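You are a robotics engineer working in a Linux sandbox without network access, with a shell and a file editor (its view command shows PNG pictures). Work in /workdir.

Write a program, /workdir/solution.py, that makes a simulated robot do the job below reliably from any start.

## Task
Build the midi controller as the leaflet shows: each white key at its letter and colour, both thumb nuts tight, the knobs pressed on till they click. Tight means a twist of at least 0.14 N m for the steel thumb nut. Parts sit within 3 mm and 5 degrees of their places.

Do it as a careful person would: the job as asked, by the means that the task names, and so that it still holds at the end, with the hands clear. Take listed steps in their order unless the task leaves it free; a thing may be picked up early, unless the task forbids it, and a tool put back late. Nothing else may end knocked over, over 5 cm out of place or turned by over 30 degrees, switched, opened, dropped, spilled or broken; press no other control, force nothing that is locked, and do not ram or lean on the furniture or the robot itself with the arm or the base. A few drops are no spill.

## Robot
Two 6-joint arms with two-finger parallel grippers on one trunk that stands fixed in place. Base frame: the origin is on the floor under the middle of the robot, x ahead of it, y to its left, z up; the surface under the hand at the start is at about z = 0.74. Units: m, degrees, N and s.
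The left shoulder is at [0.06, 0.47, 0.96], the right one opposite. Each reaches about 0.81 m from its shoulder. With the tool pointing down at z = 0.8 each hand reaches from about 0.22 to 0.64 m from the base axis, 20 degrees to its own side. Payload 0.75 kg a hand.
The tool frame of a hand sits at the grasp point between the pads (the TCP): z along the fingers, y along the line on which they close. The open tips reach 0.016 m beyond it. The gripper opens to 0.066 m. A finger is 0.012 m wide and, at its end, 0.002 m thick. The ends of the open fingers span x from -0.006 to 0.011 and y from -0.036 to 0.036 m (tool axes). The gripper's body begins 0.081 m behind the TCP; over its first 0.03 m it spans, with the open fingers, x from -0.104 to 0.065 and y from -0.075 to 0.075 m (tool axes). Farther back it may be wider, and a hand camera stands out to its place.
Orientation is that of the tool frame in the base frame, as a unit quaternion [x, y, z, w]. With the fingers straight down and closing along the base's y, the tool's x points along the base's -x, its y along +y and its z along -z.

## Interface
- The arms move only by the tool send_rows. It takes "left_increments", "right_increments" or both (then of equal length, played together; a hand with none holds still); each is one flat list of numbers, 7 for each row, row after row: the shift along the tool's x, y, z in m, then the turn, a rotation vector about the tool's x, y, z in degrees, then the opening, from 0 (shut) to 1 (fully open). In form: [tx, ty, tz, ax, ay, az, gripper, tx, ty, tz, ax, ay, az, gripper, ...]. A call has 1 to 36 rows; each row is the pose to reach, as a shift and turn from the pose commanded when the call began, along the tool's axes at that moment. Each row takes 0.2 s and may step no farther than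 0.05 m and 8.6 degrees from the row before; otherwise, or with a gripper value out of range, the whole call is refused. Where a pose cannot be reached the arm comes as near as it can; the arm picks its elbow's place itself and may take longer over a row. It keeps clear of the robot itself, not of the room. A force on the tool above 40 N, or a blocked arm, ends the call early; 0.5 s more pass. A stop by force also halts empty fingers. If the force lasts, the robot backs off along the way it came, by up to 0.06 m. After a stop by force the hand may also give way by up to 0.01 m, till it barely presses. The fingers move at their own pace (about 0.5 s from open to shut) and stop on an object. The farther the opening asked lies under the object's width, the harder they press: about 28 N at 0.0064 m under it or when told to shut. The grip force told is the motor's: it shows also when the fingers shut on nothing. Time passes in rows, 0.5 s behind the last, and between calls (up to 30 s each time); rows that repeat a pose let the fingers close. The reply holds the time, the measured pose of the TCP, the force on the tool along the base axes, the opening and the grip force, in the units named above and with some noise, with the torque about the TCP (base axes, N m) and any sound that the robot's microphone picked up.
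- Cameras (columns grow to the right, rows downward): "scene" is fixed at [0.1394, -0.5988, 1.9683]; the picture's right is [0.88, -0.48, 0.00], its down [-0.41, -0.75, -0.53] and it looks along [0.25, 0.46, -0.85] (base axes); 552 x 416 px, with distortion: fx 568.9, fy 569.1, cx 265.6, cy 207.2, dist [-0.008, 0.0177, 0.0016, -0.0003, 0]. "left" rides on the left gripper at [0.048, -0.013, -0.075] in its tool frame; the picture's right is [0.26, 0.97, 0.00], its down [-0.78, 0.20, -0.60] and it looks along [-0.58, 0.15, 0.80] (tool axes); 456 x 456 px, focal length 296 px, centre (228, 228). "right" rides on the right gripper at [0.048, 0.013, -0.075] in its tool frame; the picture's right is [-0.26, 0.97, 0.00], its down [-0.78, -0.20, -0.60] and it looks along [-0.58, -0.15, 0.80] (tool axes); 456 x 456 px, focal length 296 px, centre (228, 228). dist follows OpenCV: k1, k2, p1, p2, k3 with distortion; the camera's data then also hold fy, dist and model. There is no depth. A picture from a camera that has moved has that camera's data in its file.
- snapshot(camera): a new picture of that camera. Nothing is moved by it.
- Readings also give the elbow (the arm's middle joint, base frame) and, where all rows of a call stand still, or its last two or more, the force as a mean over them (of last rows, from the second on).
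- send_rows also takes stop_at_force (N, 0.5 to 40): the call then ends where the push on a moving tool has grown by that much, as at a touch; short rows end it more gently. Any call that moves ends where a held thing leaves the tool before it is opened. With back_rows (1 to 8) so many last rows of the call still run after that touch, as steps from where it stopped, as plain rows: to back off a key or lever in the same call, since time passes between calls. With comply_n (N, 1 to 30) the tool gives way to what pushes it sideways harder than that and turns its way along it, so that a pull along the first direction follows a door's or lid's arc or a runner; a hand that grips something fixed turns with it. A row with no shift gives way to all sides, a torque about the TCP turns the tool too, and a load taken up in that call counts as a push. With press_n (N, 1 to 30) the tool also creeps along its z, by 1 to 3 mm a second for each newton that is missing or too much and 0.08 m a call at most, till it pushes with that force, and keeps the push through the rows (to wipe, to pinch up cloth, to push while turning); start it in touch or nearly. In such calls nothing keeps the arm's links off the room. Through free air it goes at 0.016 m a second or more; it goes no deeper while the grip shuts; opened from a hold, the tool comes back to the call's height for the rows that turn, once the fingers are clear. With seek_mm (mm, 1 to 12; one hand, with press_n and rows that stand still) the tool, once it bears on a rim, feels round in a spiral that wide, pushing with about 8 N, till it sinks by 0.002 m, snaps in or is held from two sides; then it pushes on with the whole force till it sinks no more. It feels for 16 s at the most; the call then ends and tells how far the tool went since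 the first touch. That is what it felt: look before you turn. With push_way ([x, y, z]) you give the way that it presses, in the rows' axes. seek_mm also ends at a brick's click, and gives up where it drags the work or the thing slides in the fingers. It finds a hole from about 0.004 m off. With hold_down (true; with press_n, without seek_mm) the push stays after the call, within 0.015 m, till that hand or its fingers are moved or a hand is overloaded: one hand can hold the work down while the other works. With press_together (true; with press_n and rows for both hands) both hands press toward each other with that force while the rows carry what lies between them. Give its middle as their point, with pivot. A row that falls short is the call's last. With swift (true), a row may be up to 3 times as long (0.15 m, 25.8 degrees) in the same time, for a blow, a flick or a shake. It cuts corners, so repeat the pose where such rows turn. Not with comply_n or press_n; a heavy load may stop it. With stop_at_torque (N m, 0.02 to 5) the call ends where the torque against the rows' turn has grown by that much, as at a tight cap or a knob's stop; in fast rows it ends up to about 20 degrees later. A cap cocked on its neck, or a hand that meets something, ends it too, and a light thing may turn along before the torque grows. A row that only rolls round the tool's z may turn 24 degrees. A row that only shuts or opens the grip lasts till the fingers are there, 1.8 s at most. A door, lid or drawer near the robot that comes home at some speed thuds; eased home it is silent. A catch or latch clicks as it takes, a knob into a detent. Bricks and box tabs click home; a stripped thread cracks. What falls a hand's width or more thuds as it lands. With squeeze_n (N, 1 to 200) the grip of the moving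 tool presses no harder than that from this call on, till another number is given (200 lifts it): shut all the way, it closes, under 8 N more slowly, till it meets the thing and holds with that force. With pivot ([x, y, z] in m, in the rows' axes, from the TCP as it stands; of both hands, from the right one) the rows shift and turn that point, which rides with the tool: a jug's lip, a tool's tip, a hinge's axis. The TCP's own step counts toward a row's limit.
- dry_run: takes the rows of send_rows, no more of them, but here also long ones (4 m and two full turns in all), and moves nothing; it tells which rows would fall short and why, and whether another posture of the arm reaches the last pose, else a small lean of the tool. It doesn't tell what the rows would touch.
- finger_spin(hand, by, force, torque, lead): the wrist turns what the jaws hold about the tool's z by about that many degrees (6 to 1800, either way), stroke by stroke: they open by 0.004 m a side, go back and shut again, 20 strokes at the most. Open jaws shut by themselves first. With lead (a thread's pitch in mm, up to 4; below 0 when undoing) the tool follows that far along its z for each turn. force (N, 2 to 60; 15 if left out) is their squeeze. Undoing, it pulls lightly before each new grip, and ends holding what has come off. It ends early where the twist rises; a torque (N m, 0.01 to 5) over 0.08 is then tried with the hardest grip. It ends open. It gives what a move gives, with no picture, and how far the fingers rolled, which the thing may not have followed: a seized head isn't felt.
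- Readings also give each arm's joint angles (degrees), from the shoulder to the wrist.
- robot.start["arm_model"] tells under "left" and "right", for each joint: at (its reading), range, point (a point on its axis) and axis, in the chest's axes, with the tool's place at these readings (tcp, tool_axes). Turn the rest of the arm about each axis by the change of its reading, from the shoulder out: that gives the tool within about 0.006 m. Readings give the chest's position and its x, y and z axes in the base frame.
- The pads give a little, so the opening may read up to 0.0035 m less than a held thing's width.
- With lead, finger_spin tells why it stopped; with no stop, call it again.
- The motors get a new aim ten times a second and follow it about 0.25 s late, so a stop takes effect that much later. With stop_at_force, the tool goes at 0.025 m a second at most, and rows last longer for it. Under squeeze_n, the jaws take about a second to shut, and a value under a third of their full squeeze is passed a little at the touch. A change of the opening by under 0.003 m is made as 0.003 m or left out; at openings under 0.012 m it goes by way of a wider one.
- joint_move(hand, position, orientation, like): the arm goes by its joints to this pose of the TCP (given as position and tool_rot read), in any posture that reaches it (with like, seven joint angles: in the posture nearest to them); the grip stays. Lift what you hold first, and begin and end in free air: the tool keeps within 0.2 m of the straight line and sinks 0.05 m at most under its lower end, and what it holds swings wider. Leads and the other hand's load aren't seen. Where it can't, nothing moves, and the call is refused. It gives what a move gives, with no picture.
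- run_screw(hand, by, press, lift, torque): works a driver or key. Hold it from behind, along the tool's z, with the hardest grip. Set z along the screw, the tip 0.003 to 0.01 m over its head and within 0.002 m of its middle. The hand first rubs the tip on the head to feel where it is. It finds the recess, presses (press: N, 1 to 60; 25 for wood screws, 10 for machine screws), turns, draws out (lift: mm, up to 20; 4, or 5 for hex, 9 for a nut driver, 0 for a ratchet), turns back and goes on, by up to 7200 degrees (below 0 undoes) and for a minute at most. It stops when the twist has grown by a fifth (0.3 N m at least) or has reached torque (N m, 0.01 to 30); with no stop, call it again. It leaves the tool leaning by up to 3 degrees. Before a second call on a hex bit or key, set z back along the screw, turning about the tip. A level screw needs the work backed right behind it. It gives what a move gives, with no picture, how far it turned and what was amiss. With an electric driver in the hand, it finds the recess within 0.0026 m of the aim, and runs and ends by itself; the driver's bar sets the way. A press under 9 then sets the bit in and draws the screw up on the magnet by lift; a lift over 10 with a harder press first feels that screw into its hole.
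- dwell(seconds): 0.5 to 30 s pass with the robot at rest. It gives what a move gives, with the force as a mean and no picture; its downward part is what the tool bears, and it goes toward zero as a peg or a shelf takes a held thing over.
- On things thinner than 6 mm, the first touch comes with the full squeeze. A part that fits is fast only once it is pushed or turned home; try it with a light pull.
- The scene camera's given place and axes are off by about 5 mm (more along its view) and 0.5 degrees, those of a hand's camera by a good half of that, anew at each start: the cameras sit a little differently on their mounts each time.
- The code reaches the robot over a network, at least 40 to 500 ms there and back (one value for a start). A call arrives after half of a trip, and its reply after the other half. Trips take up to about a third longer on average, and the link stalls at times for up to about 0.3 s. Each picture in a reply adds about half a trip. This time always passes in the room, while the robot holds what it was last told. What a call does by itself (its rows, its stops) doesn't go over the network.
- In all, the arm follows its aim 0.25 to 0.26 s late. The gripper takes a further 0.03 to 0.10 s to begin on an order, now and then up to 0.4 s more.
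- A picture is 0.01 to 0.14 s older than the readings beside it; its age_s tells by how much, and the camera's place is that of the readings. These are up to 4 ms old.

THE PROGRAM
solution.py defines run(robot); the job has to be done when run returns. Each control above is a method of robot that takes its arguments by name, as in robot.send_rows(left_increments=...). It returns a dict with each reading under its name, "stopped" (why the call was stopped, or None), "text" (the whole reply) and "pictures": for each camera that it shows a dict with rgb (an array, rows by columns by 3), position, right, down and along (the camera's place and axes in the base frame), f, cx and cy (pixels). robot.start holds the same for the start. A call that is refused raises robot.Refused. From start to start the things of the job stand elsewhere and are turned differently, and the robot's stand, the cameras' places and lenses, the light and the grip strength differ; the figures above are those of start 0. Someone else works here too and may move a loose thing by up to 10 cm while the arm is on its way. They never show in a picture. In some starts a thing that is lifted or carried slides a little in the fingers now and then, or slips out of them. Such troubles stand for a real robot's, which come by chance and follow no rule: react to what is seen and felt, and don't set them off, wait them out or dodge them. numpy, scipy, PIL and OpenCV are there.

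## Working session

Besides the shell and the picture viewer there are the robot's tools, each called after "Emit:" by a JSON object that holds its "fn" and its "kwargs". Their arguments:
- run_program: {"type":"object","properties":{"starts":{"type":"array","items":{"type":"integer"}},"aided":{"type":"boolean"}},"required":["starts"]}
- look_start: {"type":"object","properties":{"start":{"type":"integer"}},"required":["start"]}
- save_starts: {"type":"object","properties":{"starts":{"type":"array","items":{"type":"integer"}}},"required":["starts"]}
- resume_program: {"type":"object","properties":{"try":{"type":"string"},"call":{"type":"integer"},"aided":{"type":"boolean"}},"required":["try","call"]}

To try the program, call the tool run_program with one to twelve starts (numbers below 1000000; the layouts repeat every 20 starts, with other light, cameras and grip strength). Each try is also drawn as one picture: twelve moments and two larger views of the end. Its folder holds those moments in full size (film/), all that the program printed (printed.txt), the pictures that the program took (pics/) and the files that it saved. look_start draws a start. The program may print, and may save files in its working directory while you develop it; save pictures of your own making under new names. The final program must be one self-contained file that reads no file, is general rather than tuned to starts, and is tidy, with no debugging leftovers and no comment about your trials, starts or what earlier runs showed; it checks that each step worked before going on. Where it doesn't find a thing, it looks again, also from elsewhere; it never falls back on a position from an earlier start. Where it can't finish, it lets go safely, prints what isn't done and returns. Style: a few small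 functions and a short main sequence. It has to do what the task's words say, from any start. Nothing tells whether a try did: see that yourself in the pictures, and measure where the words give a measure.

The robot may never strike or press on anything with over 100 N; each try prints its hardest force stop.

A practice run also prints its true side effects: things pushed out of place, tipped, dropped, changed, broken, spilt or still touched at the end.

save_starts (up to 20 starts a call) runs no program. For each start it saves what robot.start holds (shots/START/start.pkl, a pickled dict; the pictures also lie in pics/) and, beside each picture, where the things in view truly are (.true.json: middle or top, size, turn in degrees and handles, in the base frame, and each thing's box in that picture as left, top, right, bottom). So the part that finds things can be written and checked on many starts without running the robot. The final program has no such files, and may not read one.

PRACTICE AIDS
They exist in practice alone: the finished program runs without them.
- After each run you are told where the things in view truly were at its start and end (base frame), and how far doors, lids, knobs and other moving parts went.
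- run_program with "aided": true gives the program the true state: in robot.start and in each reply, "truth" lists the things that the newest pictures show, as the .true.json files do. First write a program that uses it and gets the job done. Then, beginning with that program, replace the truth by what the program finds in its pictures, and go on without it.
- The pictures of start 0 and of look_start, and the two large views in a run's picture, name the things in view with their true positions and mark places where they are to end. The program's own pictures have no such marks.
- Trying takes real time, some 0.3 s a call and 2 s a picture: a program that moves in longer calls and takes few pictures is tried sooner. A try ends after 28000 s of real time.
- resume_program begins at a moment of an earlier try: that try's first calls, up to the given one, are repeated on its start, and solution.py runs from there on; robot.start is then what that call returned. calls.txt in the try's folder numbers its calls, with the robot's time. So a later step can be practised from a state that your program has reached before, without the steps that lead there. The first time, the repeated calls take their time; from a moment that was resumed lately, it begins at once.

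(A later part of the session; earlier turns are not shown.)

```bash
cd /workdir; ls runs/002_start0 runs/002_start0/pics runs/002_start0/film; head -c 3000 runs/002_start0/printed.txt; cat runs/002_start0/calls.txt | head -20
```

```text
runs/002_start0:
calls.txt
film
film.png
pics
printed.txt
solution.py

runs/002_start0/film:
00_0s.png
01_5s.png
02_11s.png
03_11s.png
04_17s.png
05_23s.png
06_31s.png
07_38s.png
08_44s.png
09_44s.png
10_49s.png
11_50s.png

runs/002_start0/pics:
000_left.json
000_left.png
000_right.json
000_right.png
000_scene.json
000_scene.png
003_right.json
003_right.png
006_right.json
006_right.png
008_right.json
008_right.png
010_right.json
010_right.png
013_right.json
013_right.png
015_right.json
015_right.png
018_right.json
018_right.png
020_right.json
020_right.png
023_right.json
023_right.png
025_right.json
025_right.png
027_right.json
027_right.png
030_right.json
030_right.png
032_right.json
032_right.png
034_right.json
034_right.png
037_right.json
037_right.png
039_right.json
039_right.png
042_right.json
042_right.png
044_left.json
044_left.png
047_left.json
047_left.png
['Refused', 'start']
clock: 1.9
left_position: [0.3498, 0.3497, 1.0001]
left_tool_rot: [-0.001, 1.0, -0.001, -0.004]
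left_contact_force: [5.0, -1.4, 1.2]
left_moment: [0.04, 0.03, 0.1]
left_gripper_width: 0.0659
left_gripper_force: 0.0
left_joint angles: [22.4, -7.1, 0.0, 109.6, 0.3, 77.8, 22.4]
left_elbow: [0.081, 0.4619, 1.265]
right_position: [0.3956, -0.129, 0.9669]
right_tool_rot: [-0.003, 1.0, -0.008, -0.008]
right_contact_force: [1.2, 1.7, -0.1]
right_moment: [-0.04, 0.07, 0.0]
right_gripper_width: 0.0659
right_gripper_force: 0.1
right_joint angles: [45.4, 26.1, 0.0, 70.9, 0.0, 84.3, 45.1]
right_elbow: [0.19, -0.3381, 1.2031]
left joints allow a turn about the tool's z of: [190.0, -150.0]
chest position: [-0.0001, 0.0, 0.96]
chest axes: [[1.0, 0.0, 0.0], [0.0, 1.0, 0.0], [0.0, 0.0, 1.0]] dict_keys(['stopped', 'text', 'clock', 'left_position', 'left_tool_rot', 'left_contact_force', 'left_moment', 'left_gripper_width', 'left_gripper_force', 'left_joint angles', 'left_elbow', 'right_position', 'right_tool_rot', 'right_contact_force', 'right_moment', 'right_gripper_width', 'right_gripper_force', 'right_joint angles', 'right_elbow', "left joints allow a turn about the tool's z of", 'chest position', 'chest axes', 'truth', 'pictures']) []
[0.55 0.04 0.92] [0.4599, -0.0609, 0.9492] [-0.003, 1.0, -0.005, -0.005] [-3.3, -3.6, 0.4] None 3.5 []
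taken
[0.6  0.04 0.84] [0.4718, -0.0605, 0.9197] [-0.002, 1.0, -0.006, -0.006] [-2.2, -2.8, 2.2] None 5.3 []
taken
[0.53 0.   0.83] [0.4053, -0.1024, 0.9016] [-0.004, 1.0, -0.01, -0.009] [7.2, 8.3, -0.2] None 7.9 []
taken
[0.55 0.   0.9 ] [0.4203, -0.1011, 0.9741] [-0.003, 0.981, -0.003, -0.193] [-4.4, -3.4, -0.4] None 10.2 []
taken
[0.62 0.04 0.95] [0.4901, -0.0595, 1.0186] [0.002, 0.984, -0.018, 0.176] [3.3, 3.2, 1.4] None 13.2 []
taken
[0.74 0.12 0.96] [0.5001, -0.0523, 1.014] [-0.004, 0.981, -0.009, 0.194] [-2.5, -1.4, -5.1] None 14.9 []
taken
[0.7  0.12 0.88] [0.4895, -0.0494, 1.0004] [0.002, 0.983, -0.023, 0.181] [5.9, 6.1, 6.3] None 17.5 []
taken
[0.74 0.04 0.96] [0.4894, -0.0493, 1.0005] [0.002, 0.983, -0.023, 0.181] [5.1, 5.9, 5.3] None 19.9 []
taken
[0.7  0.04 0.88] [0.4897, -0.0487, 0.9939] [-0.001, 0.984, -0.028, 0.177] [-4.9, -5.5, -5.4] stopped in row 5 (right hand): the arm was blocked; the commanded pose is now the measured one 22.8 []
taken
[ 0.74 -0.04  0.96] [0.5141, -0.0893, 1.0309] [0.006, 0.984, -0.023, 0.177] [0.5, -1.5, -4.2] None 24.6 []
taken
[ 0.7  -0.04  0.88] [0.5011, -0.0863, 1.0197] [0.005, 0.987, -0.038, 0.159] [6.5, 5.8, 5.3] None 27.1 []
taken
[ 0.5 -0.2  0.9] [0.4184, -0.0878, 1.0073] [0.004, 0.998, -0.051, -0.048] [-2.5, -2.9, -1.3] stopped in row 9 (right hand): the arm was blocked; the commanded pose is now the measured one 30.8 []
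taken
[ 0.5  -0.2   0.82] [0.4184, -0.0878, 1.0072] [0.004, 0.998, -0.051, -0.048] [-1.3, -2.9, -1.6] None 32.4 []
taken
[ 0.62 -0.2   0.82] [0.4216, -0.0859, 0.9972] [0.004, 0.997, -0.056, -0.053] [-3.2, -2.6, -4.9] None 34.1 []
taken
[ 0.42 -01 1.9 s send_rows
2 3.5 s send_rows
3 3.9 s snapshot
4 5.3 s send_rows
5 5.7 s snapshot
6 7.9 s send_rows
7 8.3 s snapshot
8 10.2 s send_rows
9 10.6 s snapshot
10 13.2 s send_rows
11 13.6 s snapshot
12 14.9 s send_rows
13 15.3 s snapshot
14 17.5 s send_rows
15 17.8 s snapshot
16 19.9 s send_rows
17 20.2 s snapshot
18 22.8 s send_rows
19 23.2 s snapshot
20 24.6 s send_rows
```

View /workdir/runs/002_start0/film.png

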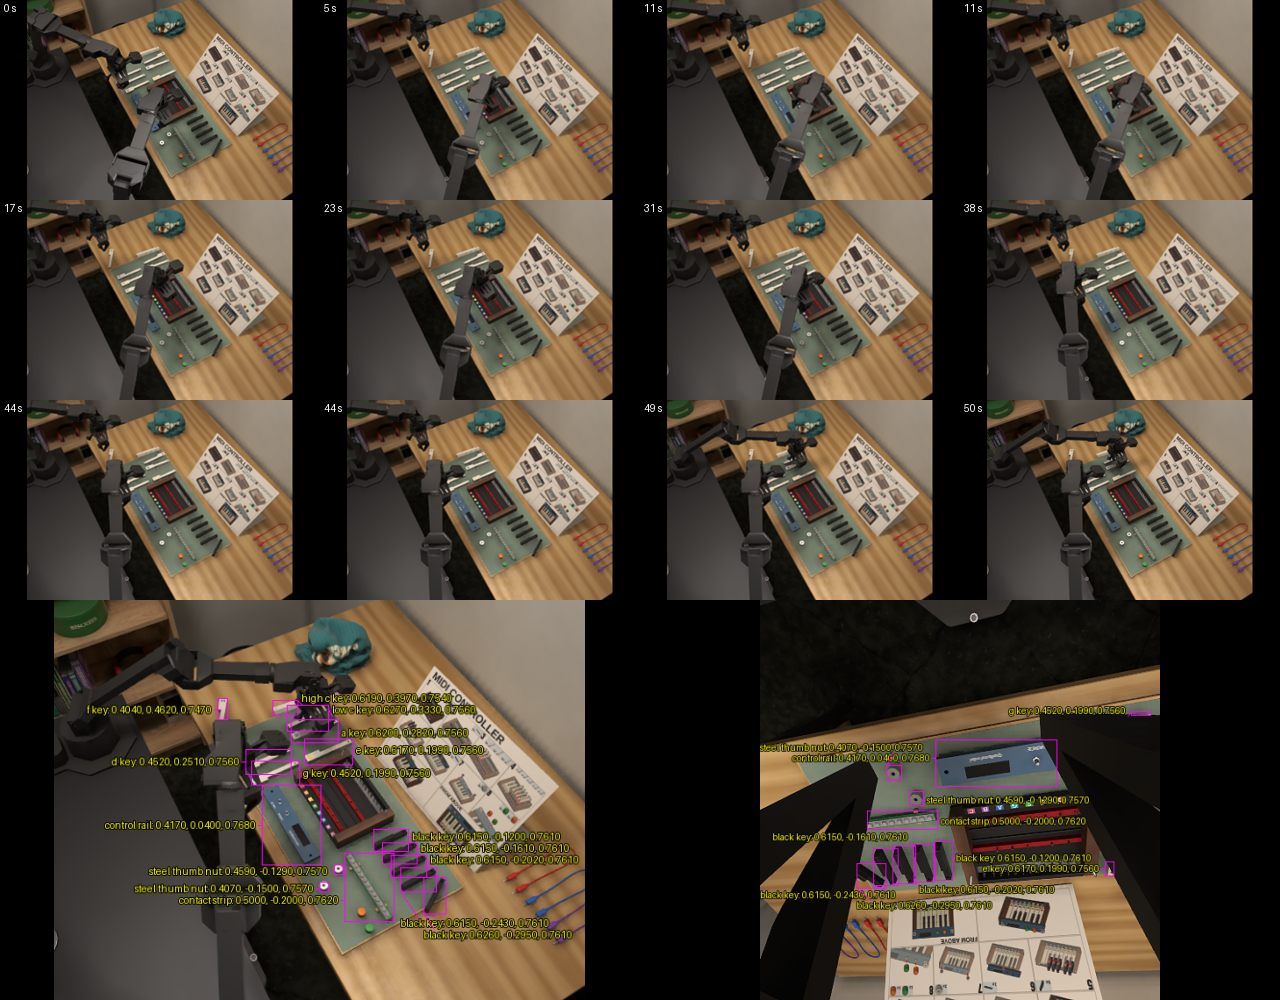

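```bash
cd /workdir; cat > dev/mont.py <<'EOF'
import sys,cv2,numpy as np
# usage: mont.py out cols scale rot files...
out,cols,sc,rot=sys.argv[1],int(sys.argv[2]),float(sys.argv[3]),int(sys.argv[4])
ims=[]
for f in sys.argv[5:]:
    im=cv2.imread(f)
    if rot: im=np.ascontiguousarray(im[::-1,::-1])
    im=cv2.resize(im,None,fx=sc,fy=sc,interpolation=cv2.INTER_CUBIC if sc>1 else cv2.INTER_AREA)
    cv2.putText(im,f.split('/')[-1][:-4],(3,14),0,0.5,(0,255,255),1)
    ims.append(im)
H=max(i.shape[0] for i in ims);W=max(i.shape[1] for i in ims)
ims=[cv2.copyMakeBorder(i,0,H-i.shape[0],0,W-i.shape[1],0) for i in ims]
while len(ims)%cols: ims.append(np.zeros_like(ims[0]))
cv2.imwrite(out,np.vstack([np.hstack(ims[i:i+cols]) for i in range(0,len(ims),cols)]))
EOF
P=runs/002_start0/pics; python3 dev/mont.py v/a.png 3 1.3 1 $P/003_right.png $P/006_right.png $P/008_right.png $P/025_right.png $P/044_left.png $P/047_left.png
```

```text
(no output)
```

View /workdir/v/a.png

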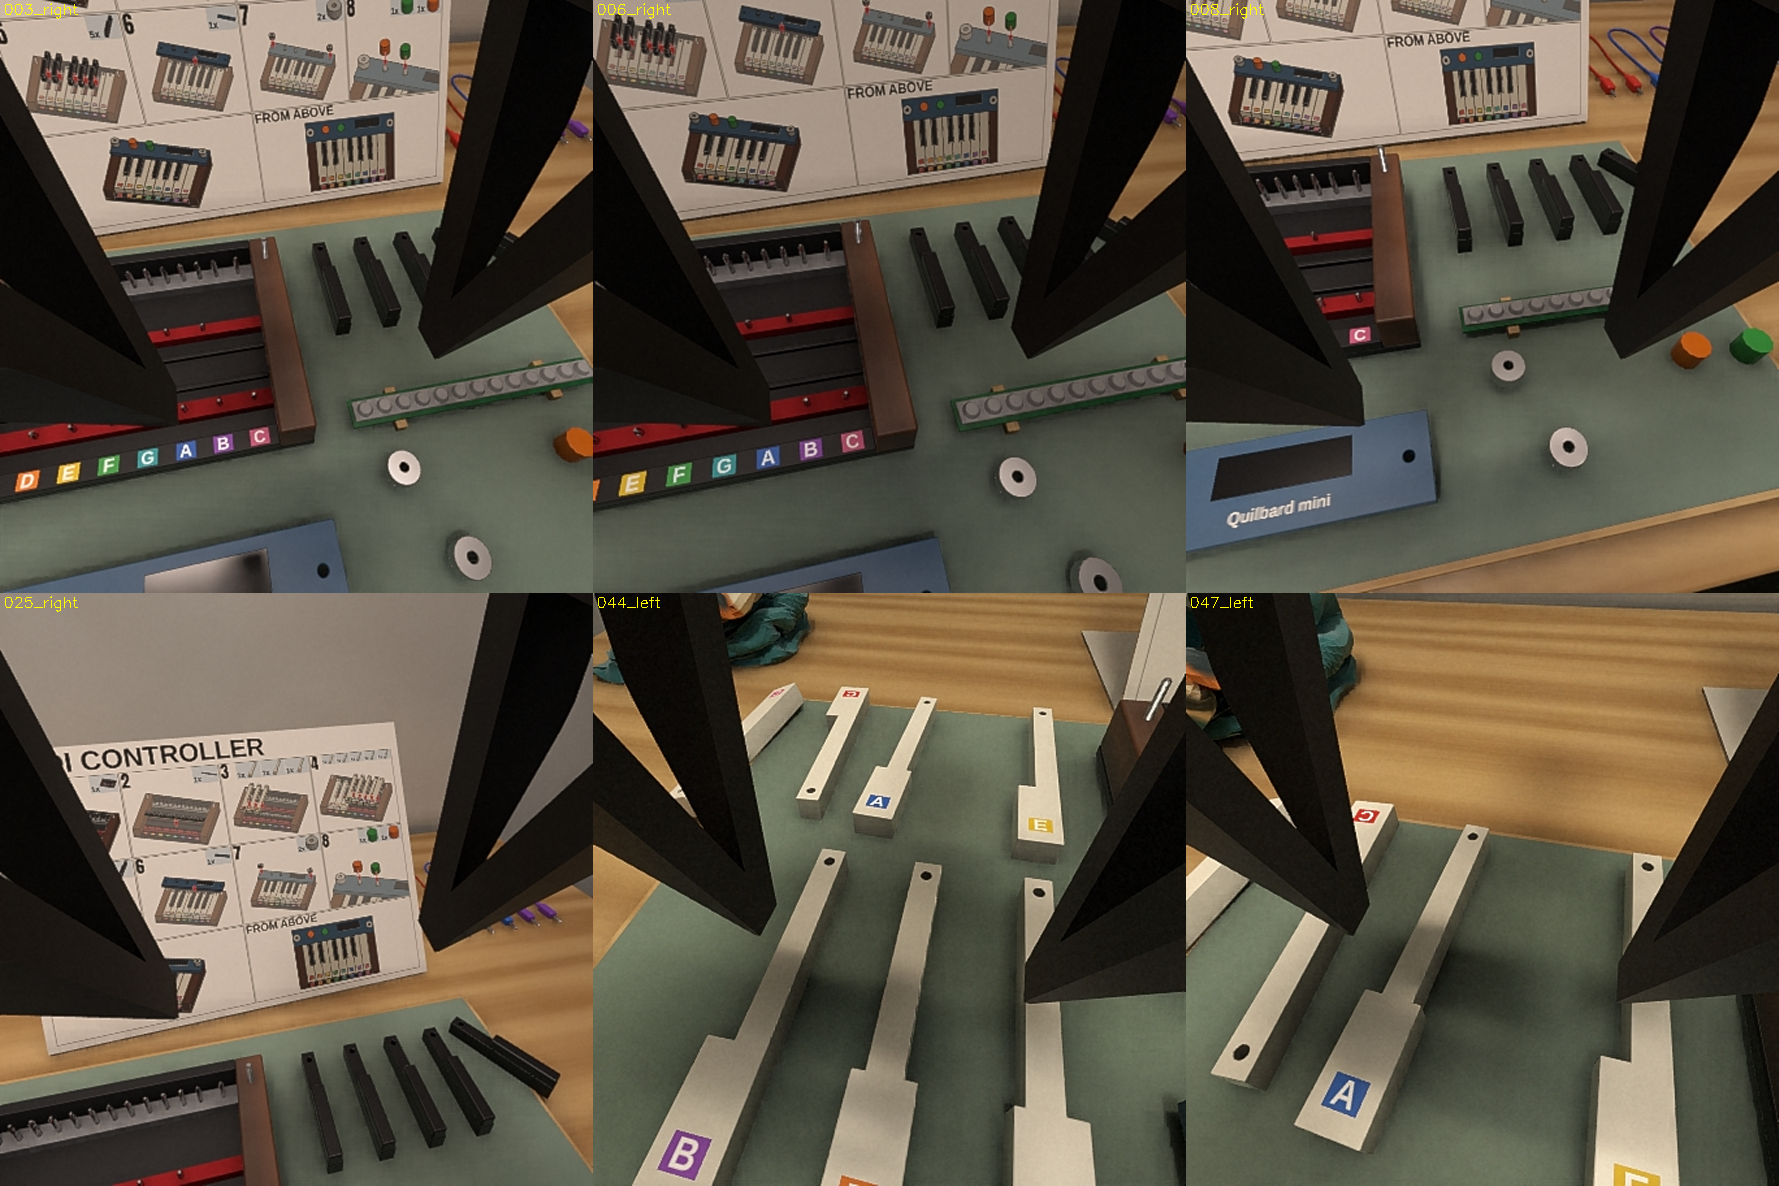

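```bash
cd /workdir; cat > dev/base.py <<'EOF'
import numpy as np, cv2, time, pickle
from scipy.spatial.transform import Rotation as Rot

DOWN = np.array([[-1., 0, 0], [0, 1, 0], [0, 0, -1]])
def Rz(d): return Rot.from_euler('z', d, degrees=True).as_matrix()
def Ry(d): return Rot.from_euler('y', d, degrees=True).as_matrix()
def Rx(d): return Rot.from_euler('x', d, degrees=True).as_matrix()
SH = {'left': np.array([0.06, 0.47, 0.96]), 'right': np.array([0.06, -0.47, 0.96])}
def reach(side, p, R): return np.linalg.norm(np.array(p) - 0.2 * R[:, 2] - SH[side])
def lean(side, p, R, lim=0.59):
    p = np.array(p, float)
    d = p - SH[side]; ax = np.cross([0, 0, -1.], d); ax /= np.linalg.norm(ax)
    for a in range(0, 80):
        Q = Rot.from_rotvec(ax * a, degrees=True).as_matrix() @ R
        if reach(side, p, Q) < lim: return Q
    raise ValueError('out of reach %s' % p)
class Arm:
    def __init__(s, robot, side):
        s.r, s.side = robot, side
        s.last = robot.start
        s.p = np.array(robot.start[side + '_position'], float)
        s.R = Rot.from_quat(robot.start[side + '_tool_rot']).as_matrix()
        s.g = 1.0
    def pose(s):
        return np.array(s.last[s.side + '_position']), Rot.from_quat(s.last[s.side + '_tool_rot']).as_matrix()
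    def go(s, p, R=None, g=None, step=0.04, turn=8, hold=0, **kw):
        p = np.array(p, float); R = s.R if R is None else R; g = s.g if g is None else g
        rv = Rot.from_matrix(s.R.T @ R).as_rotvec(degrees=True)
        d = s.R.T @ (p - s.p)
        n = int(max(1, np.ceil(np.linalg.norm(d) / step), np.ceil(np.linalg.norm(rv) / turn)))
        rows = []
        for i in list(range(1, n + 1)) + [n] * hold:
            rows += list(d * i / n) + list(rv * i / n) + [g]
        s.last = getattr(s.r, 'send_rows')(**{s.side + '_increments': [float(x) for x in rows]}, **kw)
        s.p, s.R, s.g = p, R, g
        if s.last['stopped']: s.p, s.R = s.pose()
        return s.last
    def snap(s):
        return s.r.snapshot(camera=s.side)
EOF
python3 - <<'EOF'
import json,numpy as np
def ray(j,u,v):
    c=json.load(open(j)); d=np.array(c['along'])+np.array(c['right'])*(u-c['cx'])/c['f']+np.array(c['down'])*(v-c['cy'])/c['f']
    return np.array(c['position']),d
def onz(j,u,v,z):
    o,d=ray(j,u,v); return o+d*(z-o[2])/d[2]
j='/workdir/shots/0/pics/000_scene.json'
for uv in [(836,405),(1097,706),(750,918),(1063,748),(697,253)]: print(onz(j,uv[0]/2.5,uv[1]/2.5,0.742))
for uv in [(884,553),(765,393),(625,450)]: print(onz(j,uv[0]/2.5,uv[1]/2.5,0.785))
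a=onz(j,836/2.5,405/2.5,0.742);b=onz(j,1097/2.5,706/2.5,0.742)
for uv,y in [((988,172),a[1]),((1312,484),b[1])]:
    o,d=ray(j,uv[0]/2.5,uv[1]/2.5); print(o+d*(y-o[1])/d[1])
EOF
```

```text
[0.7340343  0.10969184 0.742     ]
[ 0.76222779 -0.30433977  0.742     ]
[ 0.37517622 -0.32093213  0.742     ]
[ 0.70852998 -0.32317113  0.742     ]
[0.70933033 0.36967694 0.742     ]
[ 0.6593057  -0.08750152  0.785     ]
[0.65673333 0.13311389 0.785     ]
[0.49579    0.13891936 0.785     ]
[0.86680339 0.10969184 1.01857391]
[ 0.87646888 -0.30433977  1.03835407]
```

```bash
cd /workdir; cat > dev/e2.py <<'EOF'

def run(robot):
    L, R = Arm(robot, 'left'), Arm(robot, 'right')
    L.go([0.3, 0.35, 1.0], DOWN)
    def look(A, p, Rm):
        Rm = lean(A.side, p, Rm)
        r = A.go(p, Rm, hold=1)
        print(np.round(p,3), r[A.side+'_position'], r[A.side+'_tool_rot'], r[A.side+'_contact_force'], r['stopped'], r['clock'])
        r = A.snap()
    n = np.array([-0.92, 0, 0.39])
    for z, ys in ((0.93, (-0.38, -0.28, -0.18, -0.09)), (0.86, (-0.09, -0.18, -0.28, -0.38)), (0.80, (-0.34, -0.16))):
        for y in ys:
            t = np.array([0.645 + (z - 0.74) * 0.43, y, z])
            look(R, t + 0.06 * n + [0, 0, 0.02], Ry(-35) @ DOWN)
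    look(R, [0.45, -0.11, 0.9], DOWN)
    for x, y in ((0.47, -0.11), (0.47,-0.18), (0.47,-0.04), (0.53, -0.11), (0.53, -0.2), (0.42, -0.11), (0.42,-0.18)):
        look(R, [x, y, 0.825], DOWN)
    look(R, [0.45, -0.11, 0.88], Ry(25) @ DOWN)
    look(R, [0.42, -0.11, 0.92], Ry(25) @ DOWN)
    look(R, [0.47, -0.11, 0.9], Rz(80) @ DOWN)
    look(R, [0.47, -0.11, 0.83], Rz(80) @ DOWN)
    look(R, [0.52, -0.17, 0.83], Rz(80) @ DOWN)
    look(R, [0.42, -0.17, 0.83], Rz(80) @ DOWN)
    look(R, [0.32, -0.09, 0.83], Rz(80) @ DOWN)
    look(R, [0.33, -0.07, 0.815], DOWN)
    look(R, [0.33, -0.15, 0.815], DOWN)
    look(R, [0.40, -0.30, 0.80], DOWN)
    look(R, [0.40, -0.38, 0.80], DOWN)
    look(R, [0.52, -0.33, 0.81], DOWN)
    look(R, [0.52, -0.33, 0.81], Rz(80) @ DOWN)
    look(R, [0.30, -0.33, 0.81], DOWN)
    look(R, [0.30, -0.43, 0.81], DOWN)
EOF
cat dev/base.py dev/e2.py > solution.py
```

```text
(no output)
```

Emit:
{"fn": "run_program", "kwargs": {"starts": [2]}}

```text
start 2: the program ran to its end; ended at 66 s after 67 calls; force stops 0; side effects: none; picture: runs/003_start2/film.png
truly, at the start (base frame, m): contact strip middle [0.4, -0.35, 0.762], turned -90.0 degrees; low c key middle [0.517, 0.153, 0.756], turned -90.0 degrees; black key middle [0.546, -0.271, 0.761], turned -75.0 degrees; d key middle [0.352, 0.101, 0.756], turned -90.0 degrees; black key middle [0.515, -0.311, 0.761], turned -90.0 degrees; e key middle [0.517, 0.049, 0.756], turned -90.0 degrees; f key middle [0.288, 0.254, 0.755], turned -175.0 degrees; black key middle [0.515, -0.352, 0.761], turned -90.0 degrees; g key middle [0.352, 0.049, 0.756], turned -90.0 degrees; black key middle [0.515, -0.393, 0.761], turned -90.0 degrees; a key middle [0.517, 0.101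, 0.756], turned -90.0 degrees; black key middle [0.529, -0.484, 0.758], turned -177.0 degrees; b key middle [0.352, 0.153, 0.756], turned -90.0 degrees; high c key middle [0.484, 0.274, 0.754], turned 9.0 degrees; control rail middle [0.317, -0.11, 0.768], turned -90.0 degrees; steel thumb nut middle [0.25, -0.251, 0.75], turned -94.0 degrees
truly, at the end (base frame, m): contact strip middle [0.4, -0.35, 0.762], turned -90.0 degrees; low c key middle [0.517, 0.153, 0.756], turned -90.0 degrees; black key middle [0.546, -0.271, 0.761], turned -76.0 degrees; d key middle [0.352, 0.101, 0.756], turned -90.0 degrees; black key middle [0.515, -0.311, 0.761], turned -90.0 degrees; e key middle [0.517, 0.049, 0.756], turned -90.0 degrees; f key middle [0.288, 0.254, 0.755], turned -175.0 degrees; black key middle [0.515, -0.352, 0.761], turned -90.0 degrees; g key middle [0.352, 0.049, 0.756], turned -90.0 degrees; black key middle [0.515, -0.393, 0.761], turned -90.0 degrees; a key middle [0.517, 0.101, 0.756], turned -90.0 degrees; black key middle [0.529, -0.484, 0.758], turned -177.0 degrees; b key middle [0.352, 0.153, 0.756], turned -90.0 degrees; high c key middle [0.484, 0.274, 0.754], turned 9.0 degrees; control rail middle [0.317, -0.11, 0.768], turned -90.0 degrees; orange knob middle [0.281, -0.349, 0.757], turned 43.0 degrees
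5, 3.1] None 18.1
[ 0.616 -0.16   0.843] [0.6166, -0.1612, 0.843] [-0.003, 0.955, -0.004, 0.297] [-7.8, -4.5, 1.5] None 20.2
[ 0.45 -0.11  0.9 ] [0.4505, -0.1137, 0.8849] [0.0, 1.0, -0.016, -0.009] [0.1, 0.7, -3.3] None 22.3
[ 0.47  -0.11   0.825] [0.4693, -0.11, 0.8247] [0.0, 1.0, -0.008, -0.002] [-7.0, -5.9, -0.4] None 23.8
[ 0.47  -0.18   0.825] [0.4695, -0.1793, 0.8151] [0.002, 1.0, -0.01, -0.006] [7.1, 5.7, -1.7] None 25.3
[ 0.47  -0.04   0.825] [0.4716, -0.0408, 0.8232] [-0.001, 1.0, 0.011, 0.015] [-9.8, -10.1, 1.0] None 27.2
[ 0.53  -0.11   0.825] [0.5287, -0.1117, 0.8175] [0.004, 1.0, 0.004, 0.009] [-5.5, -5.0, -0.9] None 28.9
[ 0.53  -0.2    0.825] [0.5228, -0.1824, 0.8177] [-0.014, 1.0, 0.003, -0.002] [6.2, 7.9, -0.6] None 30.6
[ 0.42  -0.11   0.825] [0.4177, -0.1105, 0.8154] [-0.003, 1.0, -0.009, -0.008] [6.6, 6.3, -1.6] None 32.4
[ 0.42  -0.18   0.825] [0.4191, -0.1787, 0.818] [0.001, 1.0, -0.006, -0.007] [5.0, 4.8, -3.0] None 34.0
[ 0.45 -0.11  0.88] [0.4491, -0.1094, 0.8785] [-0.009, 0.982, 0.022, -0.185] [-9.6, -7.4, -0.6] None 35.6
[ 0.42 -0.11  0.92] [0.4223, -0.1126, 0.9074] [0.003, 0.975, -0.01, -0.223] [6.6, 5.0, -1.3] None 37.1
[ 0.47 -0.11  0.9 ] [0.4703, -0.1104, 0.8868] [-0.64, 0.768, -0.003, -0.013] [9.9, 8.6, 0.1] None 40.4
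[ 0.47 -0.11  0.83] [0.4726, -0.1087, 0.8341] [-0.641, 0.768, -0.002, 0.002] [0.4, 0.7, 2.2] None 41.9
[ 0.52 -0.17  0.83] [0.5197, -0.1711, 0.8303] [-0.639, 0.769, -0.001, -0.005] [-8.2, -5.4, 1.1] None 43.4
[ 0.42 -0.17  0.83] [0.4203, -0.1707, 0.8224] [-0.644, 0.765, -0.002, -0.009] [5.7, 4.6, -1.8] None 45.1
[ 0.32 -0.09  0.83] [0.3228, -0.0926, 0.8224] [-0.644, 0.765, -0.007, -0.007] [0.1, 0.9, -0.8] None 47.0
[ 0.33  -0.07   0.815] [0.334, -0.0744, 0.814] [0.0, 1.0, -0.008, 0.001] [-3.2, -5.4, 1.6] None 50.2
[ 0.33  -0.15   0.815] [0.3302, -0.1471, 0.8078] [0.0, 1.0, -0.01, -0.003] [4.0, 4.6, -1.9] None 51.7
[ 0.4 -0.3  0.8] [0.4017, -0.2985, 0.7998] [0.003, 1.0, -0.003, -0.003] [4.2, 1.4, -2.1] None 53.8
[ 0.4  -0.38  0.8 ] [0.4, -0.3772, 0.7967] [-0.001, 1.0, -0.002, -0.005] [5.5, 1.3, -3.5] None 55.5
[ 0.52 -0.33  0.81] [0.5212, -0.3313, 0.8107] [-0.001, 1.0, -0.002, -0.004] [-6.9, -2.6, 0.7] None 57.4
[ 0.52 -0.33  0.81] [0.5227, -0.3306, 0.8104] [-0.637, 0.771, -0.001, -0.001] [2.1, 0.2, 1.5] None 60.7
[ 0.3  -0.33  0.81] [0.3042, -0.3306, 0.809] [-0.004, 1.0, -0.001, -0.002] [4.3, 1.3, -2.2] None 64.0
[ 0.3  -0.43  0.81] [0.3039, -0.4262, 0.8101] [0.0, 1.0, 0.002, -0.002] [4.2, 1.8, -1.9] None 65.7
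```

```bash
cd /workdir; P=runs/003_start2/pics; F=($(ls $P/*_right.png | grep -v 000_)); echo ${#F[@]}; python3 dev/mont.py v/a.png 3 1.3 1 ${F[@]:0:9}; python3 dev/mont.py v/b.png 3 1.3 1 ${F[@]:10:9};  python3 dev/mont.py v/c.png 4 1 1 ${F[@]:19:16}
```

```text
33
```

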